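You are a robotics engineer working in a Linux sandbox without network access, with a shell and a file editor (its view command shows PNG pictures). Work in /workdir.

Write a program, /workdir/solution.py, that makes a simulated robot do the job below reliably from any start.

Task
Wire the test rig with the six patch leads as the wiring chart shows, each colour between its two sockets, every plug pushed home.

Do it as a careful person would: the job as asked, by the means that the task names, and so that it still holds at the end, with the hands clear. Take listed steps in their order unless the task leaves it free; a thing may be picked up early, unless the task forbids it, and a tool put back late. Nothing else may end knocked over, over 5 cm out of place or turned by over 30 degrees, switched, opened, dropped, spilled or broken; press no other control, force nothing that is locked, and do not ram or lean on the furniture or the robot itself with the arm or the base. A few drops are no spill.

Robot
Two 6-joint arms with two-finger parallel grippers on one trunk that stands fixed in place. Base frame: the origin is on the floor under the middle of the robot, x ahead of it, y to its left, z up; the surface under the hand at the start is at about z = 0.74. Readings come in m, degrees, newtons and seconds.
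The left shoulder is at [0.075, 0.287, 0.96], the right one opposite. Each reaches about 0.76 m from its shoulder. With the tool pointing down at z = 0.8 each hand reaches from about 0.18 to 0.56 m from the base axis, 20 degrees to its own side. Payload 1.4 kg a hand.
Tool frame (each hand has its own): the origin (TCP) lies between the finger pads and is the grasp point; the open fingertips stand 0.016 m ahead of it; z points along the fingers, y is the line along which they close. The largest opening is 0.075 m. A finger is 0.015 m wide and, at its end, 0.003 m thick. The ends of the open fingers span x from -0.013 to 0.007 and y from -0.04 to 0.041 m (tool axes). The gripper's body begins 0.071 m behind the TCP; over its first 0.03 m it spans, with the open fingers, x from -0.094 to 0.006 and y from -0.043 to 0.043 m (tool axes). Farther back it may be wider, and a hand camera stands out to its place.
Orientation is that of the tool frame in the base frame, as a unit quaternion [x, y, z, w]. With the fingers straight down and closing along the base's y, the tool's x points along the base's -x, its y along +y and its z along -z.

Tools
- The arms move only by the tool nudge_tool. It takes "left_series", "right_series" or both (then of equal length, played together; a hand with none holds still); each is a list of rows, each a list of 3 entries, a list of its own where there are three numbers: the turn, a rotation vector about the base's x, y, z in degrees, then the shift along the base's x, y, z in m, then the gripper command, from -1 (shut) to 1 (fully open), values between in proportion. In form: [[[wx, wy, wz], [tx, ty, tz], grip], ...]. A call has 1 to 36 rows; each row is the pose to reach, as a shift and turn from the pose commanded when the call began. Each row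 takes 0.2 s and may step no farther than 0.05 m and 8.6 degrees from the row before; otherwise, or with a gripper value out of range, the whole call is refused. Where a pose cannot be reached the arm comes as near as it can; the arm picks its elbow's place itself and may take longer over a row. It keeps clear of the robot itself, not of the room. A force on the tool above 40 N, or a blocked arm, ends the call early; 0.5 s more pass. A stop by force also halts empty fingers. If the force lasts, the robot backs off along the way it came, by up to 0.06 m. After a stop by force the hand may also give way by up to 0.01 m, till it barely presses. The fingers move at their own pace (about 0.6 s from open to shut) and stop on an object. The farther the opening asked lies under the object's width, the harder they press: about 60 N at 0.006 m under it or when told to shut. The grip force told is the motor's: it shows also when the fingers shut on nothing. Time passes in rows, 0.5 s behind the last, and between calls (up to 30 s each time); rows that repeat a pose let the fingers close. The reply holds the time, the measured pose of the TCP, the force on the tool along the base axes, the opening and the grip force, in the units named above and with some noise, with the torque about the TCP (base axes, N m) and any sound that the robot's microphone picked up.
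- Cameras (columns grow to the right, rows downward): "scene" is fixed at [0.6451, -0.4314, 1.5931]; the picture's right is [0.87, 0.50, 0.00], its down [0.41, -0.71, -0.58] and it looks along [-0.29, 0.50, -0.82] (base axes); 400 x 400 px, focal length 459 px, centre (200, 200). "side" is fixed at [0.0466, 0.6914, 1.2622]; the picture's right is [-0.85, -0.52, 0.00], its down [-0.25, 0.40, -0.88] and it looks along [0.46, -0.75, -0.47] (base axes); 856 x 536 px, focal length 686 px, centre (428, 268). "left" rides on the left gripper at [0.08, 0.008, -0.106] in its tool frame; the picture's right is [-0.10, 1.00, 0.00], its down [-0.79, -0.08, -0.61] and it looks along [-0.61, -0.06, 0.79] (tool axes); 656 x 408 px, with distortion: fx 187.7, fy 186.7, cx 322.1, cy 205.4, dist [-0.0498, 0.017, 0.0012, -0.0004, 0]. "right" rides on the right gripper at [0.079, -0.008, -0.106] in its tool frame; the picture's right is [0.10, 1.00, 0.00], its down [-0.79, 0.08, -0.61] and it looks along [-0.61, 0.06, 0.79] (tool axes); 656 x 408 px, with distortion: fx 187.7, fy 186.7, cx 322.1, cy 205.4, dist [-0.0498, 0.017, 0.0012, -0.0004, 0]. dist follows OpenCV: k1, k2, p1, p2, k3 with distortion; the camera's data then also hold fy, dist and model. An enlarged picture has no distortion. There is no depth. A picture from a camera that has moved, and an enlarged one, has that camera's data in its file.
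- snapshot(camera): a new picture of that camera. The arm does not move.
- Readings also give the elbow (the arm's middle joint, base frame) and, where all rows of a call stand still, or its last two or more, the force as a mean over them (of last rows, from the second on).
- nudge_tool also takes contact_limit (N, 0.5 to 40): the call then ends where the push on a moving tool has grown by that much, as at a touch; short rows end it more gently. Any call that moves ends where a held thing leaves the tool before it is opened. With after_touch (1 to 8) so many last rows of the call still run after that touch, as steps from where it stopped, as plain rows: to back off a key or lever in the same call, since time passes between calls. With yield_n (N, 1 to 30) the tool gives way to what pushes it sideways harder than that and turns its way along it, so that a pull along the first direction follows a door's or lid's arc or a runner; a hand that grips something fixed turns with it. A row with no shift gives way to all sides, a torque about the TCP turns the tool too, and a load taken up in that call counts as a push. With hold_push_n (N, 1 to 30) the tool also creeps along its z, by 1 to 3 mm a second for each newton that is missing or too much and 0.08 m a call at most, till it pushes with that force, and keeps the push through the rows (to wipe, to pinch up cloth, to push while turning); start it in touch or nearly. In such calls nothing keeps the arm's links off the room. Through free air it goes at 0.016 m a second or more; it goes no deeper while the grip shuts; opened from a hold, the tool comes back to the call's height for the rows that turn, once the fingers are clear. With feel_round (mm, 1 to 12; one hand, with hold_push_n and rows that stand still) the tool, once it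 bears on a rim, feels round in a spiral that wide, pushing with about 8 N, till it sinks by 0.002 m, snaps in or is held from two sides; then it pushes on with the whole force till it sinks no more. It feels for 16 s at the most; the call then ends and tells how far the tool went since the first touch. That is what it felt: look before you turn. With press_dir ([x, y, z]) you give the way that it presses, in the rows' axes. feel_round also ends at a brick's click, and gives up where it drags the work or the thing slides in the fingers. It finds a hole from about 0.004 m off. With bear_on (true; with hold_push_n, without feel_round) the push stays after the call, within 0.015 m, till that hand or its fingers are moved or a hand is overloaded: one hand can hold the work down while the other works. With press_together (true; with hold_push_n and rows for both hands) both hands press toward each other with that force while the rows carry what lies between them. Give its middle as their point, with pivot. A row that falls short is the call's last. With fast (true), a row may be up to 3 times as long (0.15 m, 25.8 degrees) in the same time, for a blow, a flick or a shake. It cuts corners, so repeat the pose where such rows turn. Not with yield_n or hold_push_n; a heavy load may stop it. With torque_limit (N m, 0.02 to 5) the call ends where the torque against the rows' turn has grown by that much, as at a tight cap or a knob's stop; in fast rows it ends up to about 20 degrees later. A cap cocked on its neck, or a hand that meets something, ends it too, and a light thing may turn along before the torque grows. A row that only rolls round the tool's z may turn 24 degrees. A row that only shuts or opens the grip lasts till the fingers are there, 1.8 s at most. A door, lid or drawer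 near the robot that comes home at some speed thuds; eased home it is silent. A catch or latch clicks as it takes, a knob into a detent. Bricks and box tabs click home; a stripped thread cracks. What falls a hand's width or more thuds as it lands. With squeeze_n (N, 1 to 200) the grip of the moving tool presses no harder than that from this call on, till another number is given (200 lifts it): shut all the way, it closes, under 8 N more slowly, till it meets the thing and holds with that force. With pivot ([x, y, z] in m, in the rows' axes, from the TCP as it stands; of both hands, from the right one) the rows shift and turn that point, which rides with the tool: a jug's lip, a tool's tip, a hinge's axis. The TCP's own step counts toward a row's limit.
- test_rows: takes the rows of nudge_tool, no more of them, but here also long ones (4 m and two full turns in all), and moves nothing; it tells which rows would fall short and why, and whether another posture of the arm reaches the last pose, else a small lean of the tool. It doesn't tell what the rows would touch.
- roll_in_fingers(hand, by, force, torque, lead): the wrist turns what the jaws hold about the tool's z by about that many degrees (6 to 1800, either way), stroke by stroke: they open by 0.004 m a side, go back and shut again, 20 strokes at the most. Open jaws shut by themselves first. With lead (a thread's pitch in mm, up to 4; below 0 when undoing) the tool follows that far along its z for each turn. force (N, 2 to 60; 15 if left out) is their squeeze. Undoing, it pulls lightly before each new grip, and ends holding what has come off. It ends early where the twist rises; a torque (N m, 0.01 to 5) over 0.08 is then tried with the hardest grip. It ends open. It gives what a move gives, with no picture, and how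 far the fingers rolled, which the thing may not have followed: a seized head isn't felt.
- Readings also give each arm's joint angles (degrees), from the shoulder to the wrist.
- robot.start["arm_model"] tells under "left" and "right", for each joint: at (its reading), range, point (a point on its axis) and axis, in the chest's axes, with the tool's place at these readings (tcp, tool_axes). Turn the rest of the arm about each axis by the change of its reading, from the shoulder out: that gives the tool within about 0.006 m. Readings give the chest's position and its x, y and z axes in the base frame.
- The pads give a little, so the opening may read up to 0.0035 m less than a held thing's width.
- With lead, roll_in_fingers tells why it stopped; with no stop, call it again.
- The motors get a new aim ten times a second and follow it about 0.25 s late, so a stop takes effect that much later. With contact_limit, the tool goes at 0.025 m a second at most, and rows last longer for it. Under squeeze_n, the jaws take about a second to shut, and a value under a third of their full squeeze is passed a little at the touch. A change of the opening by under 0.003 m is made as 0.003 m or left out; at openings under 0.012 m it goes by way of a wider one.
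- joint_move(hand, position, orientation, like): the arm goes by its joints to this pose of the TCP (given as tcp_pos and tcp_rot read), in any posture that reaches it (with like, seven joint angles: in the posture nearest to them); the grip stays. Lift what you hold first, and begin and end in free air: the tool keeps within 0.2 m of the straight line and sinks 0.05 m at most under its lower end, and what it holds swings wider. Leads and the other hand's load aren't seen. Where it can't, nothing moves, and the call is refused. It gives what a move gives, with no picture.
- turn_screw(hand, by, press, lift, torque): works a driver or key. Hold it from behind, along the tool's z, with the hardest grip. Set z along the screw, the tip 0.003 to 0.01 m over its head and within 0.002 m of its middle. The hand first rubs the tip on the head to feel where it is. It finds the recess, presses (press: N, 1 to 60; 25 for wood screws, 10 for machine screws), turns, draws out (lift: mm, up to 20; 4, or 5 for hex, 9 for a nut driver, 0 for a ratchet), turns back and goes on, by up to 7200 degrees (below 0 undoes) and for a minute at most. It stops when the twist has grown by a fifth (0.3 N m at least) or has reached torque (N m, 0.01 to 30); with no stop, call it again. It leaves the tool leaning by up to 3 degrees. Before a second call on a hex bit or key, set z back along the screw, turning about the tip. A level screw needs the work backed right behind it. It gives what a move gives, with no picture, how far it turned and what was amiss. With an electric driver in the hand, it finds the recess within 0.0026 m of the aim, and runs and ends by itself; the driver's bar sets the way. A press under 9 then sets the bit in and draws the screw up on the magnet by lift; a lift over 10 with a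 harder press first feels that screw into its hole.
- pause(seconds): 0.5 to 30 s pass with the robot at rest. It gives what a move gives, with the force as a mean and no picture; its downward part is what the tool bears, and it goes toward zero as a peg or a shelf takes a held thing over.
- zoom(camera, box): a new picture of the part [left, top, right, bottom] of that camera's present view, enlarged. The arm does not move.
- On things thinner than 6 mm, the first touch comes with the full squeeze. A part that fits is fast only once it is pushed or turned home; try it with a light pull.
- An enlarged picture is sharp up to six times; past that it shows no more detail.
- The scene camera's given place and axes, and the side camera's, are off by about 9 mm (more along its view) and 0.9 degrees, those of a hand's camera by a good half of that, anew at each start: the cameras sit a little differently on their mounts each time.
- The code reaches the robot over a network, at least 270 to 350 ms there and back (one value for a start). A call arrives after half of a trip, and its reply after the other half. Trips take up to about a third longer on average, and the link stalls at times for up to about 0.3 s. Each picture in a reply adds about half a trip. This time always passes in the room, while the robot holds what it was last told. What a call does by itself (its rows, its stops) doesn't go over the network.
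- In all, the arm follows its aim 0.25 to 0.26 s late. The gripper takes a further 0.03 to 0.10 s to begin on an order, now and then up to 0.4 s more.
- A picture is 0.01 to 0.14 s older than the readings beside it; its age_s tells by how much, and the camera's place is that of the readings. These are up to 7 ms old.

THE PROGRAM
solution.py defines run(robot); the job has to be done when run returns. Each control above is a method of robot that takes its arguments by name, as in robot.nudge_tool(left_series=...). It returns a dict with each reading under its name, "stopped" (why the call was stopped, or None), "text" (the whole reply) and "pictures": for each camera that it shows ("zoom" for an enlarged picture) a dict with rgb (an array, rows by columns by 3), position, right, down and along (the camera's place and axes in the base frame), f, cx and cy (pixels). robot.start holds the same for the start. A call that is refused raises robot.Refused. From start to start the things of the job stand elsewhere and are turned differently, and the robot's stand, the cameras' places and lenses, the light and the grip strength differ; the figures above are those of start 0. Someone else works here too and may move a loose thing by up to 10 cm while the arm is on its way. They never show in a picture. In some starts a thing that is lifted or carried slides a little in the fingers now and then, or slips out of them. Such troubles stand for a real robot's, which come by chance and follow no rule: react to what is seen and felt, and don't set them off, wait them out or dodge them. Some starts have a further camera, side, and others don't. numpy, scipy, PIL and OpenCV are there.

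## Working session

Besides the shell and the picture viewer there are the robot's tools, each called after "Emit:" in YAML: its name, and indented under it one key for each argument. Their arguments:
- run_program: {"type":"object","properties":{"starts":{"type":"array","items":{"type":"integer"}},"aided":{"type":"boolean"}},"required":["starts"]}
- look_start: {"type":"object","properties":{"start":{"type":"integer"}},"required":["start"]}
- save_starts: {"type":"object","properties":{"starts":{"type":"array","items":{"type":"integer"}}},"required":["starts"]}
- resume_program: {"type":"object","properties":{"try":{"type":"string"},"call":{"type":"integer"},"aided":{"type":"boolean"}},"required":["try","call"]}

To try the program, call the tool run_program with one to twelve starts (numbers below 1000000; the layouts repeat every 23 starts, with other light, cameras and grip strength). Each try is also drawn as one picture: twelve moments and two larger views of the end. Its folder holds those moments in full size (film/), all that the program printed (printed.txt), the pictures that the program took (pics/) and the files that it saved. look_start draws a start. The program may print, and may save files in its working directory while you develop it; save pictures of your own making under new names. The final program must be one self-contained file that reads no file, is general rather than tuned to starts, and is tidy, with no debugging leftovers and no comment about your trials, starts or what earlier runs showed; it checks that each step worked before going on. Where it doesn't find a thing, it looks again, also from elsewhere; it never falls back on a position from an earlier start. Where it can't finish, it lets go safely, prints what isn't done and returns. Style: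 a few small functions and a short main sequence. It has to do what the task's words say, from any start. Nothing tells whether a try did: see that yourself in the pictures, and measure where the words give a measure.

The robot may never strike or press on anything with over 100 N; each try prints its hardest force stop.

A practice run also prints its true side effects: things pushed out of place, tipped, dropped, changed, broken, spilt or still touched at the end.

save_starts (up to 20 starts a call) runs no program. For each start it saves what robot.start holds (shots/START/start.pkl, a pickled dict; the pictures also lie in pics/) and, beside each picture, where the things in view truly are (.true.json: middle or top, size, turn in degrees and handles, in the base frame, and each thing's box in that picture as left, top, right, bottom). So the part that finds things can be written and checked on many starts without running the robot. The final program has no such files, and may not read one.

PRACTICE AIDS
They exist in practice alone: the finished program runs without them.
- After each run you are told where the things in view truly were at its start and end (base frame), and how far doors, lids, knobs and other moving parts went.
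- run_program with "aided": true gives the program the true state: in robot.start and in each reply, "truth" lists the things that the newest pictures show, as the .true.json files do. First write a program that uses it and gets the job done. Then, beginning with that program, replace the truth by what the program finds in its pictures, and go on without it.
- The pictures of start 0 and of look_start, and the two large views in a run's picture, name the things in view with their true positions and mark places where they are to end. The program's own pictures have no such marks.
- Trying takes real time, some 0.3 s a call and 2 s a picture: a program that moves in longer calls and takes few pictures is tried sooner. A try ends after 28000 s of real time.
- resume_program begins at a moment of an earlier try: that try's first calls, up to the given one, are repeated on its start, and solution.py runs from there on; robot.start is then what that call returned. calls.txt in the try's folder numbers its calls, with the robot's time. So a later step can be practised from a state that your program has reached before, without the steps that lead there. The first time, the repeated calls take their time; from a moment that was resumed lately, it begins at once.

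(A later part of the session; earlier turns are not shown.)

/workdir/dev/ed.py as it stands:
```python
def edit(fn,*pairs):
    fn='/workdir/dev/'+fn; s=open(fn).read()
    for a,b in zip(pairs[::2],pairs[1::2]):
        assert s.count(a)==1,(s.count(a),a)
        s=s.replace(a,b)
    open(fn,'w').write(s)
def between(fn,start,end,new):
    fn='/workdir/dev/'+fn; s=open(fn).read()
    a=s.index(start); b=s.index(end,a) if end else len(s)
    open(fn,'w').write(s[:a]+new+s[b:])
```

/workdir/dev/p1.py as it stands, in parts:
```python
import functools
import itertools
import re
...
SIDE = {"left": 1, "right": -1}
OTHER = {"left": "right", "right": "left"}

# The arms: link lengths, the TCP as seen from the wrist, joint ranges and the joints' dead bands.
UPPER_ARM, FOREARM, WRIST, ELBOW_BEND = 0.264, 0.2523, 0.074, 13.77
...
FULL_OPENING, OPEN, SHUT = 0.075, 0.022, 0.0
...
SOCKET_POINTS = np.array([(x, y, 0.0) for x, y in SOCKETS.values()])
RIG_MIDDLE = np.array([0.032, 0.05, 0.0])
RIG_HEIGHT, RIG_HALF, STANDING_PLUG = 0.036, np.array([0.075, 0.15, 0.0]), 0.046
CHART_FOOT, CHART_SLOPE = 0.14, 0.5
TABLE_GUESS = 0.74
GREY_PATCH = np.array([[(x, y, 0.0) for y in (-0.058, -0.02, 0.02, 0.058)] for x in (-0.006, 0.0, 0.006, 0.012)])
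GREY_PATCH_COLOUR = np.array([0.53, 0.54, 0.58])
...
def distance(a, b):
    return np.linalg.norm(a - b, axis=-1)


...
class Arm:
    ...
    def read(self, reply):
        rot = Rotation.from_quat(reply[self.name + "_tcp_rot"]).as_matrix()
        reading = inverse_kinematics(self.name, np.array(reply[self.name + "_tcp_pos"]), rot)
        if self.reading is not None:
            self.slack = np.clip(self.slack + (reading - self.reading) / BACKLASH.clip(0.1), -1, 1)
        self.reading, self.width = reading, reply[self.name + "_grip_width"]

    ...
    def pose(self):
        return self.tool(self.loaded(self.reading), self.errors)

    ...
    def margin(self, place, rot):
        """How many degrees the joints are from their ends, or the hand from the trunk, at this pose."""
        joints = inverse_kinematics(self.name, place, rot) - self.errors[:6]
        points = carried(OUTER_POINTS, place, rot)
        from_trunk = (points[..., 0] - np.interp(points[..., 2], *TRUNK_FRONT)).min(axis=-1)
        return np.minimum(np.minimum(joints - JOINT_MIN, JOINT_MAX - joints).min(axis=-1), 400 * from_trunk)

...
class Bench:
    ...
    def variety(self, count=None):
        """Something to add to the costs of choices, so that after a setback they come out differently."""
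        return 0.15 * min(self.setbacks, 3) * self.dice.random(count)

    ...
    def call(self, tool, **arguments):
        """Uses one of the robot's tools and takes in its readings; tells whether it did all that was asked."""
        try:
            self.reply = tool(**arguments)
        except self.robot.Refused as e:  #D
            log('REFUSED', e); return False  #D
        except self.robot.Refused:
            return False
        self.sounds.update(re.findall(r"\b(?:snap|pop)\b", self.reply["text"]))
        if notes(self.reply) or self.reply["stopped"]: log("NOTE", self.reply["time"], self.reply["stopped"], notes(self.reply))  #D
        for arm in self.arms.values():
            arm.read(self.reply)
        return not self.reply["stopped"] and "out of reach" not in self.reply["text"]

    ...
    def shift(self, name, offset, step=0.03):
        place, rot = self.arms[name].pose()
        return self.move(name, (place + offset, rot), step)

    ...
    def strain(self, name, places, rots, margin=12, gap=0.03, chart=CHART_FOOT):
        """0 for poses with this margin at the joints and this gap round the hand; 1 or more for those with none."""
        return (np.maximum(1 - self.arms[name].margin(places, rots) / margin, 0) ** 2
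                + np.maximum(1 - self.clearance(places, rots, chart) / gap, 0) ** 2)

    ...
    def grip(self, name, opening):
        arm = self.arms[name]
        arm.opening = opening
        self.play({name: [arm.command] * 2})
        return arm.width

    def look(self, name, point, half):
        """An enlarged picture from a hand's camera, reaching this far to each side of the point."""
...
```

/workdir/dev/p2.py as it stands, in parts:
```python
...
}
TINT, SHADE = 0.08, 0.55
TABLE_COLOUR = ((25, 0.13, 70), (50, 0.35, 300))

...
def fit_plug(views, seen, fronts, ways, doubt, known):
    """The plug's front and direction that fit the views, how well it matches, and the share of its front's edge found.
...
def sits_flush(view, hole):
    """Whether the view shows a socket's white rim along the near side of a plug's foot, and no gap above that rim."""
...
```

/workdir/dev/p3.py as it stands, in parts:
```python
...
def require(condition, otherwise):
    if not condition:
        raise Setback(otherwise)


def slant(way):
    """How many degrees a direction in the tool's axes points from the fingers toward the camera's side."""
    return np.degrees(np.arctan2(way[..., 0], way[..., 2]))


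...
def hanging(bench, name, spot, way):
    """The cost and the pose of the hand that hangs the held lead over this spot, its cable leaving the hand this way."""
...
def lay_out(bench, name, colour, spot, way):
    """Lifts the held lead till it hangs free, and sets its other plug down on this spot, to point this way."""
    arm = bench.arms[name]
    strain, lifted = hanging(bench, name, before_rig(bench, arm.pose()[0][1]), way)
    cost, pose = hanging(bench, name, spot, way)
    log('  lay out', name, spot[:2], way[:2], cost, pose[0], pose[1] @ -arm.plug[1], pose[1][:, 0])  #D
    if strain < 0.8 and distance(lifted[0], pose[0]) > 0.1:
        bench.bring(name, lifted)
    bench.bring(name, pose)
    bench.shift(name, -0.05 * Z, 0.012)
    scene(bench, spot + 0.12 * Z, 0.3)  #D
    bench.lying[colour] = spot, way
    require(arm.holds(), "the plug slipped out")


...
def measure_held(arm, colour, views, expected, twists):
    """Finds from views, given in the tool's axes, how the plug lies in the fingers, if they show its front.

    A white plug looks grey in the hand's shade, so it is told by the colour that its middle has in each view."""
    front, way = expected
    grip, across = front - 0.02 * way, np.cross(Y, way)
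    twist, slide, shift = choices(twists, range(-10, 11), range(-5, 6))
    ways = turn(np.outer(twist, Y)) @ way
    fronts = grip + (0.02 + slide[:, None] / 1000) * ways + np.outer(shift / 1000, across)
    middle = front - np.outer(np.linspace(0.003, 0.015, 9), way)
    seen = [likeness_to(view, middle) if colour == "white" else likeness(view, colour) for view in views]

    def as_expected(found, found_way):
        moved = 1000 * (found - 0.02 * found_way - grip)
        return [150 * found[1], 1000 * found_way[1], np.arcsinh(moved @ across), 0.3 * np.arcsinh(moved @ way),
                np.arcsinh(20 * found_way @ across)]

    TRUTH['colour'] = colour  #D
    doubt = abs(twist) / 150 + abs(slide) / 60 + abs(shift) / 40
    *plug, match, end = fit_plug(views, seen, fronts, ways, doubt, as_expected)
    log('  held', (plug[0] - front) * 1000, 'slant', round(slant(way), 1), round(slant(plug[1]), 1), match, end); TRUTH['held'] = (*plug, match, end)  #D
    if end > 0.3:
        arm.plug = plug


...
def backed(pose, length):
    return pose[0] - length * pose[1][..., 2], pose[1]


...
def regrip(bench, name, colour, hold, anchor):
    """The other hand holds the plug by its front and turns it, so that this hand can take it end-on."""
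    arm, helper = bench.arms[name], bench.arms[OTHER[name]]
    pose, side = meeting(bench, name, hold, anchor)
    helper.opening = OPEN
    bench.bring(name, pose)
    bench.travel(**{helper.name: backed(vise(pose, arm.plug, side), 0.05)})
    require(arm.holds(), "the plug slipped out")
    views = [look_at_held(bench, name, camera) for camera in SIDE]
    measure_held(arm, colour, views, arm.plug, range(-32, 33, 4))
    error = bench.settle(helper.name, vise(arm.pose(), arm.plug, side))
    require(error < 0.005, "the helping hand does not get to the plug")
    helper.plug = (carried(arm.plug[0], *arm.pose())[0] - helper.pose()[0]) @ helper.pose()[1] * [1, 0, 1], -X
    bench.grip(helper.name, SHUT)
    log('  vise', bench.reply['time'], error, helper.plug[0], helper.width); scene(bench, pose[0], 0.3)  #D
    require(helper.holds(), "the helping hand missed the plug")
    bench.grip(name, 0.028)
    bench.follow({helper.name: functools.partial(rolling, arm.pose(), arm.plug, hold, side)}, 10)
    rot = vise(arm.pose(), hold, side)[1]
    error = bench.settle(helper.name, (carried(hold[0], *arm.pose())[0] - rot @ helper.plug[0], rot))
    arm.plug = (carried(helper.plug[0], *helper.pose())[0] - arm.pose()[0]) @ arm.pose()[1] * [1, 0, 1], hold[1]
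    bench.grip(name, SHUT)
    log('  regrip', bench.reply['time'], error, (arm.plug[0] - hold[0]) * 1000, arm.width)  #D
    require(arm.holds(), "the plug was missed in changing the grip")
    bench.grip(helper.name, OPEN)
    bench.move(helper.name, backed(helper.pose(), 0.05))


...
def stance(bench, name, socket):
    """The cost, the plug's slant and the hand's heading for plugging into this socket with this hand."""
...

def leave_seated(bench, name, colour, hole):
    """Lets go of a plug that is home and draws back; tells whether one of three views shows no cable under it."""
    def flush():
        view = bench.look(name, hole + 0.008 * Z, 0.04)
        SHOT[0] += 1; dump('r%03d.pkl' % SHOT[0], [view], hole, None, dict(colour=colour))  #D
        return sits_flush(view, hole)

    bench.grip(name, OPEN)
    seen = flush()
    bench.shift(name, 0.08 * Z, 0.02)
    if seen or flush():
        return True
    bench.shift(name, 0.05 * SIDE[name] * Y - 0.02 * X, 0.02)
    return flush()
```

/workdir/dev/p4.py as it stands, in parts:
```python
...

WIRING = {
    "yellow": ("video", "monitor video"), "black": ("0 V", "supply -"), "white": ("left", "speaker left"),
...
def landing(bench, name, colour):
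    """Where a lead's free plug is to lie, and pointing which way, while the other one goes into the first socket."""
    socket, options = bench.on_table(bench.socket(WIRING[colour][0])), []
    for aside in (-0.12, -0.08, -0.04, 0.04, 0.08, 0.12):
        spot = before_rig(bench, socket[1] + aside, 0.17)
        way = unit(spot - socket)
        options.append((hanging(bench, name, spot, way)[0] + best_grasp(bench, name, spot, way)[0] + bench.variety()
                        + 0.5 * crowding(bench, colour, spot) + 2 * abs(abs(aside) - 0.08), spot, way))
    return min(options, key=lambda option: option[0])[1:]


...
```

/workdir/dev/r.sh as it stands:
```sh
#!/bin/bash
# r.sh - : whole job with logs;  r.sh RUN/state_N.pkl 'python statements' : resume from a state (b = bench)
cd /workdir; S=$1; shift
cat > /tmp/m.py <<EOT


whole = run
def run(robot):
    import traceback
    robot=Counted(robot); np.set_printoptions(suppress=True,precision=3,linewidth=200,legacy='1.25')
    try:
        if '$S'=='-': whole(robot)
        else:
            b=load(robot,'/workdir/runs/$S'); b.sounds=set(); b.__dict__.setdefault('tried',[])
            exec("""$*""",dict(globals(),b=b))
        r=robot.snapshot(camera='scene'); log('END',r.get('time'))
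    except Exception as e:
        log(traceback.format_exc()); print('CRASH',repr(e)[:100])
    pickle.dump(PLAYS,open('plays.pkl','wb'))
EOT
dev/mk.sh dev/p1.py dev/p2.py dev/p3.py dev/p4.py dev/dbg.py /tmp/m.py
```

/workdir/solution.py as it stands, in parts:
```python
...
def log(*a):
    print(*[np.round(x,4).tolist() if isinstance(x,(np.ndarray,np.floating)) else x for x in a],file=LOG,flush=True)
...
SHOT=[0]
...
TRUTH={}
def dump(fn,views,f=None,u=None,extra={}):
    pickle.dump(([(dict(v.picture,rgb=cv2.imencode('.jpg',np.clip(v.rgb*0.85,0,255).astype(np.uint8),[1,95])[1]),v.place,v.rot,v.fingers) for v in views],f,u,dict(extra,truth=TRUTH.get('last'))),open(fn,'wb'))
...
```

```bash
cd /workdir; cat > /tmp/e.py <<'E'
import sys; sys.path.insert(0,'/workdir/dev')
from ed import *
between('p3.py','def leave_seated',None,'''def leave_seated(bench, name, hole):
    """Lets go of a plug that is home and draws back; tells whether some view of it shows no cable under it."""
    def flush():
        view = bench.look(name, hole + 0.008 * Z, 0.04)
        SHOT[0] += 1; dump('r%03d.pkl' % SHOT[0], [view], hole, None, dict(colour=TRUTH['colour']))  #D
        return sits_flush(view, hole)

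    bench.grip(name, OPEN)
    seen = flush()
    for offset in (0.08 * Z, 0.05 * SIDE[name] * Y - 0.02 * X, -0.1 * SIDE[name] * Y):
        bench.shift(name, offset, 0.02)
        if seen or flush():
            return True
    return False
''')
edit('p3.py',"*plug, match, end = fit_plug(views, seen, fronts, ways, doubt, as_expected)","*plug, _, end = fit_plug(views, seen, fronts, ways, doubt, as_expected)",
"round(slant(plug[1]), 1), match, end); TRUTH['held'] = (*plug, match, end)","round(slant(plug[1]), 1), _, end); TRUTH['held'] = (*plug, _, end)",
"""- rot @ helper.plug[0], rot))
""","""- rot @ helper.plug[0], rot))
    require(error < 0.008, "the plug does not get back between the fingers")
""")
edit('p4.py',"leave_seated(bench, name, colour, hole)","leave_seated(bench, name, hole)","socket[1] + aside, 0.17)","socket[1] + aside, 0.16)",
'''WIRING = {''','''# The wiring chart: each lead's two sockets, the one in the near row first.
WIRING = {''')
edit('p2.py','''TINT, SHADE = 0.08, 0.55
TABLE_COLOUR =''','''
# By how much, in logarithms, the tint and the shade may vary over one plug; and the table's range of colour.
TINT, SHADE = 0.08, 0.55
TABLE_COLOUR =''')
edit('p1.py','''import functools
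import itertools''','''"""Wires the test rig with its six patch leads, as the wiring chart shows.

The hands' cameras find the rig by its sockets, which also serve to learn the arms' errors. Each plug is picked off the
table, turned end-on with the other hand's help, set into its socket, pushed till it snaps home, and then looked at.
"""
import functools
import itertools''',
'''        except self.robot.Refused as e:  #D
            log('REFUSED', e); return False  #D
        except self.robot.Refused:
            return False''','''        except self.robot.Refused:
            log('REFUSED', __import__('sys').exc_info()[1])  #D
            return False''',
'''RIG_MIDDLE = np.array''','''
# The boxes' middle, height and half size, a standing plug's height, the foot (x) and the lean of the chart behind
# the boxes, and a grey patch on a box top against which the cameras' colour casts are taken.
RIG_MIDDLE = np.array''',
'''TABLE_GUESS = 0.74
GREY''','''GREY''',
'''OTHER = {"left": "right", "right": "left"}
''','''OTHER = {"left": "right", "right": "left"}
TABLE_GUESS = 0.74
''',
'''# The arms: link lengths, the TCP as seen from the wrist, joint ranges and the joints' dead bands.''',
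'''# The arms: link lengths, the TCP as seen from the wrist, and for each joint its range, the dead band of its friction
# and its backlash (degrees), and how far its gears and its motor give (degrees for each N m).''')
E
python3 /tmp/e.py
cat > dev/final.sh <<'E'
#!/bin/bash
cd /workdir; cat dev/p1.py dev/p2.py dev/p3.py dev/p4.py | grep -v '#D$' > solution.py; python3 -m py_compile solution.py && python3 dev/lint.py
E
cat > dev/lint.py <<'E'
import ast,builtins,symtable,re
src=open('/workdir/solution.py').read(); tree=ast.parse(src)
top=symtable.symtable(src,'s','exec'); defined={s.get_name() for s in top.get_symbols() if s.is_assigned() or s.is_imported() or s.is_namespace()}
def walk(t):
    for s in t.get_symbols():
        if s.is_global() and s.is_referenced() and s.get_name() not in defined and not hasattr(builtins,s.get_name()): print('undefined',t.get_name(),s.get_name())
    for c in t.get_children(): walk(c)
walk(top)
loads=[n.id for n in ast.walk(tree) if isinstance(n,ast.Name) and isinstance(n.ctx,ast.Load)]; attrs=[n.attr for n in ast.walk(tree) if isinstance(n,ast.Attribute) and isinstance(n.ctx,ast.Load)]
for d in sorted(defined-{'run','__doc__'}):
    if d not in loads: print('unused global',d)
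for f in ast.walk(tree):
    if isinstance(f,ast.ClassDef):
        for m in f.body:
            if isinstance(m,ast.FunctionDef) and m.name!='__init__' and m.name not in attrs: print('unused method',m.name)
    if isinstance(f,ast.Attribute) and isinstance(f.ctx,ast.Store) and f.attr not in attrs: print('unused attr',f.attr)
    if isinstance(f,ast.FunctionDef):
        ld={n.id for n in ast.walk(f) if isinstance(n,ast.Name) and isinstance(n.ctx,ast.Load)}
        st={n.id for n in ast.walk(f) if isinstance(n,ast.Name) and isinstance(n.ctx,ast.Store)}|{a.arg for a in f.args.args}
        for v in st-ld-{'_','self'}: print('unused local',f.name,v)
fs=[(f.end_lineno-f.lineno+1,f.name) for f in ast.walk(tree) if isinstance(f,ast.FunctionDef)]
print(len(src.split('\n')),'lines',len(fs),'functions; longest',sorted(fs)[-4:],'max width',max(map(len,src.split('\n'))),'wide',sum(len(l)>125 for l in src.split('\n')))
E
chmod +x dev/final.sh; dev/final.sh; grep -n 'log(\|TRUTH\|dump\|scene(\|open(' solution.py | cut -c1-120
```

```text
unused local lay_out cost
1405 lines 146 functions; longest [(22, 'enter'), (22, 'meeting'), (23, 'fit_plug'), (25, 'regrip')] max width 135 wide 5
641:    logs = np.log(cv2.GaussianBlur(np.float32(view.rgb), (0, 0), 1.2) + 10)
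733:    grey = np.log(cv2.GaussianBlur(np.float32(view.rgb).min(axis=2), (0, 0), 1) + 10)
```

```bash
cd /workdir; cat > /tmp/e.py <<'E'
import sys; sys.path.insert(0,'/workdir/dev')
from ed import *
edit('p3.py',"    cost, pose = hanging(bench, name, spot, way)\n    log('  lay out', name, spot[:2], way[:2], cost,","    _, pose = hanging(bench, name, spot, way)\n    log('  lay out', name, spot[:2], way[:2], _,")
E
python3 /tmp/e.py; dev/final.sh; awk 'length>125 {print FILENAME": "FNR": "$0}' solution.py; grep STATE runs/034_start2319/log.txt | tr '\n' ' '; ls -d runs/034_*2319
```

```text
1405 lines 146 functions; longest [(22, 'enter'), (22, 'meeting'), (23, 'fit_plug'), (25, 'regrip')] max width 135 wide 5
solution.py: 353:         return distance(places[1:], places[:-1]).max() < 0.048 and turns.max() < 8.4 and abs(np.diff(joints, axis=0)).max() < 14
solution.py: 924:     cost = bench.strain(name, places, rots) + 0.3 * (1 - rears @ way) + 0.05 * np.linalg.norm(rots - arm.pose()[1], axis=(1, 2))
solution.py: 1026:             margin = np.min([arm.margin(*pose)] + [helper.margin(*backed(grip, back)) for grip in grips for back in (0, 0.05)], axis=0)
solution.py: 1087:             + (degrees - 20) / 60 + abs(yaw - facing) / 300 + abs(yaw - 180 - bench.rig[3]) / 600 + bench.variety(len(yaw)) / 2)
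solution.py: 1254:     return min(SIDE, key=lambda name: max(stance(bench, name, socket)[0] for socket in WIRING[colour]) - 0.3 * side * SIDE[name])
STATE 51 surveyed STATE 103 video STATE 150 monitor video STATE 201 0 V STATE 239 supply - STATE 302 left STATE 346 speaker left STATE 392 right STATE 432 speaker right STATE 498 5 V STATE 539 ammeter out STATE 611 ammeter in STATE 653 supply + runs/034_start2319
```

```bash
cd /workdir; cat > /tmp/e.py <<'E'
import sys; sys.path.insert(0,'/workdir/dev')
from ed import *
edit('p1.py',"        return distance(places[1:], places[:-1]).max() < 0.048 and turns.max() < 8.4 and abs(np.diff(joints, axis=0)).max() < 14",
"        return (distance(places[1:], places[:-1]).max() < 0.048 and turns.max() < 8.4\n                and abs(np.diff(joints, axis=0)).max() < 14)")
edit('p3.py',"    cost = bench.strain(name, places, rots) + 0.3 * (1 - rears @ way) + 0.05 * np.linalg.norm(rots - arm.pose()[1], axis=(1, 2))",
"    cost = (bench.strain(name, places, rots) + 0.3 * (1 - rears @ way)\n            + 0.05 * np.linalg.norm(rots - arm.pose()[1], axis=(1, 2)))",
"            margin = np.min([arm.margin(*pose)] + [helper.margin(*backed(grip, back)) for grip in grips for back in (0, 0.05)], axis=0)",
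"            margin = np.min([arm.margin(*pose)]\n                            + [helper.margin(*backed(grip, back)) for grip in grips for back in (0, 0.05)], axis=0)",
" + abs(yaw - 180 - bench.rig[3]) / 600 + bench.variety(len(yaw)) / 2)"," + abs(yaw - 180 - bench.rig[3]) / 600\n            + bench.variety(len(yaw)) / 2)")
edit('p4.py',"    return min(SIDE, key=lambda name: max(stance(bench, name, socket)[0] for socket in WIRING[colour]) - 0.3 * side * SIDE[name])",
"    costs = {name: max(stance(bench, name, socket)[0] for socket in WIRING[colour]) for name in SIDE}\n    return min(SIDE, key=lambda name: costs[name] - 0.3 * side * SIDE[name])")
E
python3 /tmp/e.py; dev/final.sh; cp solution.py dev_old/final_a.py
dev/r.sh 034_start2319/state_239.pkl "
n=hand_for(b,'yellow'); yaw=take_standing(b,n,'monitor video'); log('pulled',pull_out(b,n,yaw,b.socket('monitor video')))
lay_down(b,n,'yellow',n,b.socket('video')[1]); b.lying.pop('yellow',None)
mend(b); log('WIRED',b.wired); wire(b,'yellow'); log('WIRED',b.wired); b.travel(**{name: parked(name) for name in SIDE})"; sed -i "s/dict(globals(),b=b))/dict(globals(),b=b))/" solution.py; python3 -m py_compile solution.py
```

```text
1410 lines 146 functions; longest [(22, 'enter'), (23, 'fit_plug'), (23, 'meeting'), (25, 'regrip')] max width 125 wide 0
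```

Emit:
resume_program:
  try: "034_start2319"
  call: 239

```text
start 2319: the program ran to its end; ended at 712 s after 97 calls; force stops 1, the hardest at 43 N; side effects: none; picture: runs/038_start2319/film.png
truly, at the start (base frame, m): red patch lead middle [0.4, -0.299, 0.742]; red plug middle [0.51, -0.307, 0.746], turned 95.0 degrees; red plug middle [0.508, -0.273, 0.746], turned 95.0 degrees; orange patch lead middle [0.282, 0.283, 0.743]; orange plug middle [0.387, 0.247, 0.746], turned 79.0 degrees; orange plug middle [0.393, 0.28, 0.746], turned 80.0 degrees; black patch lead middle [0.317, -0.077, 0.743]; black plug middle [0.321, 0.034, 0.746], turned -173.0 degrees; black plug middle [0.287, 0.029, 0.746], turned -172.0 degrees; yellow patch lead middle [0.274, -0.016, 0.742]; yellow plug middle [0.222, -0.113, 0.746], turned -20.0 degrees; yellow plug middle [0.254, -0.124, 0.746], turned -20.0 degrees; white patch lead middle [0.36, 0.245, 0.742]; white plug middle [0.46, 0.197, 0.746], turned 73.0 degrees; white plug middle [0.469, 0.23, 0.746], turned 73.0 degrees; blue patch lead middle [0.319, -0.251, 0.742]
truly, at the end (base frame, m): red patch lead middle [0.4, -0.299, 0.742]; red plug middle [0.51, -0.307, 0.746], turned 95.0 degrees; red plug middle [0.508, -0.273, 0.746], turned 95.0 degrees; orange patch lead middle [0.282, 0.283, 0.743]; orange plug middle [0.387, 0.247, 0.746], turned 79.0 degrees; orange plug middle [0.393, 0.28, 0.746], turned 80.0 degrees; black patch lead middle [0.386, 0.019, 0.787]; black plug middle [0.462, 0.082, 0.783], turned 122.0 degrees; black plug middle [0.398, -0.021, 0.783], turned -99.0 degrees; yellow patch lead middle [0.471, -0.037, 0.796]; yellow plug middle [0.398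, -0.06, 0.783], turned -39.0 degrees; yellow plug middle [0.462, -0.004, 0.783], turned 8.0 degrees; white patch lead middle [0.36, 0.245, 0.742]; white plug middle [0.46, 0.197, 0.746], turned 73.0 degrees; white plug middle [0.469, 0.23, 0.746], turned 73.0 degrees; blue patch lead middle [0.319, -0.251, 0.742]
```

```bash
cd /workdir; grep -v '^  push\|^  option\|^  ring\|^  own' runs/038_start2319/log.txt | cut -c1-150 | head -40; cat runs/038_start2319/printed.txt
```

```text
NOTE 547.0 None ['heard: pop']
pulled True
  lay down right 0.2565 [0.265, -0.0831, 0.7461] [-0.0, -1.0, -0.0]
NOTE 561.0 stopped in row 9 (right hand): the force on the tool passed its limit at 43 N (the readings are from after the stop); the commanded pose is
WIRED {'video': 'yellow', '0 V': 'black', 'supply -': 'black'}
== 630.5 yellow monitor video right 0.0716 20 210 [0.4624, 0.0043, 0.7762]
  located [0.3407, -0.0246, 0.7473] [0.6372, -0.7495, -0.1794] up 0.0012 0.8222 1.0
  shut 654.8 right 79.6674 [0.0009] [0.3075, 2.7434, 0.682] 0.0104
  meeting 0.6295 [0.3996, -0.0531, 0.8222] [0.37, 0.04, 0.9] [0.6425, 0.5391, -0.5446] 1
  held [-2.6084, 0.172, 1.296] slant 79.9 80.0 0.4026 0.4375
  vise 668.5 [0.0009] [-0.0015, 0.0, 0.011] 0.0106
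  regrip 676.2 [0.001] [-0.89, 0.0, 0.3939] 0.0106
  held [0.7284, 0.4104, 1.6278] slant 20.0 20.2 0.3205 1.0
  down 0 [0.0, 0.0, 0.0] [3.1353, 0.6019, 0.0] -2.7846
  in 0 [-0.6521, 0.6857, -8.7066]
NOTE 698.6 None ['heard: snap']
  rim 1.0 1.0
STATE 334 monitor video
WIRED {'video': 'yellow', '0 V': 'black', 'supply -': 'black', 'monitor video': 'yellow'}
END None
```

```bash
cd /workdir; dev/final.sh
```

```text
1410 lines 146 functions; longest [(22, 'enter'), (23, 'fit_plug'), (23, 'meeting'), (25, 'regrip')] max width 125 wide 0
```

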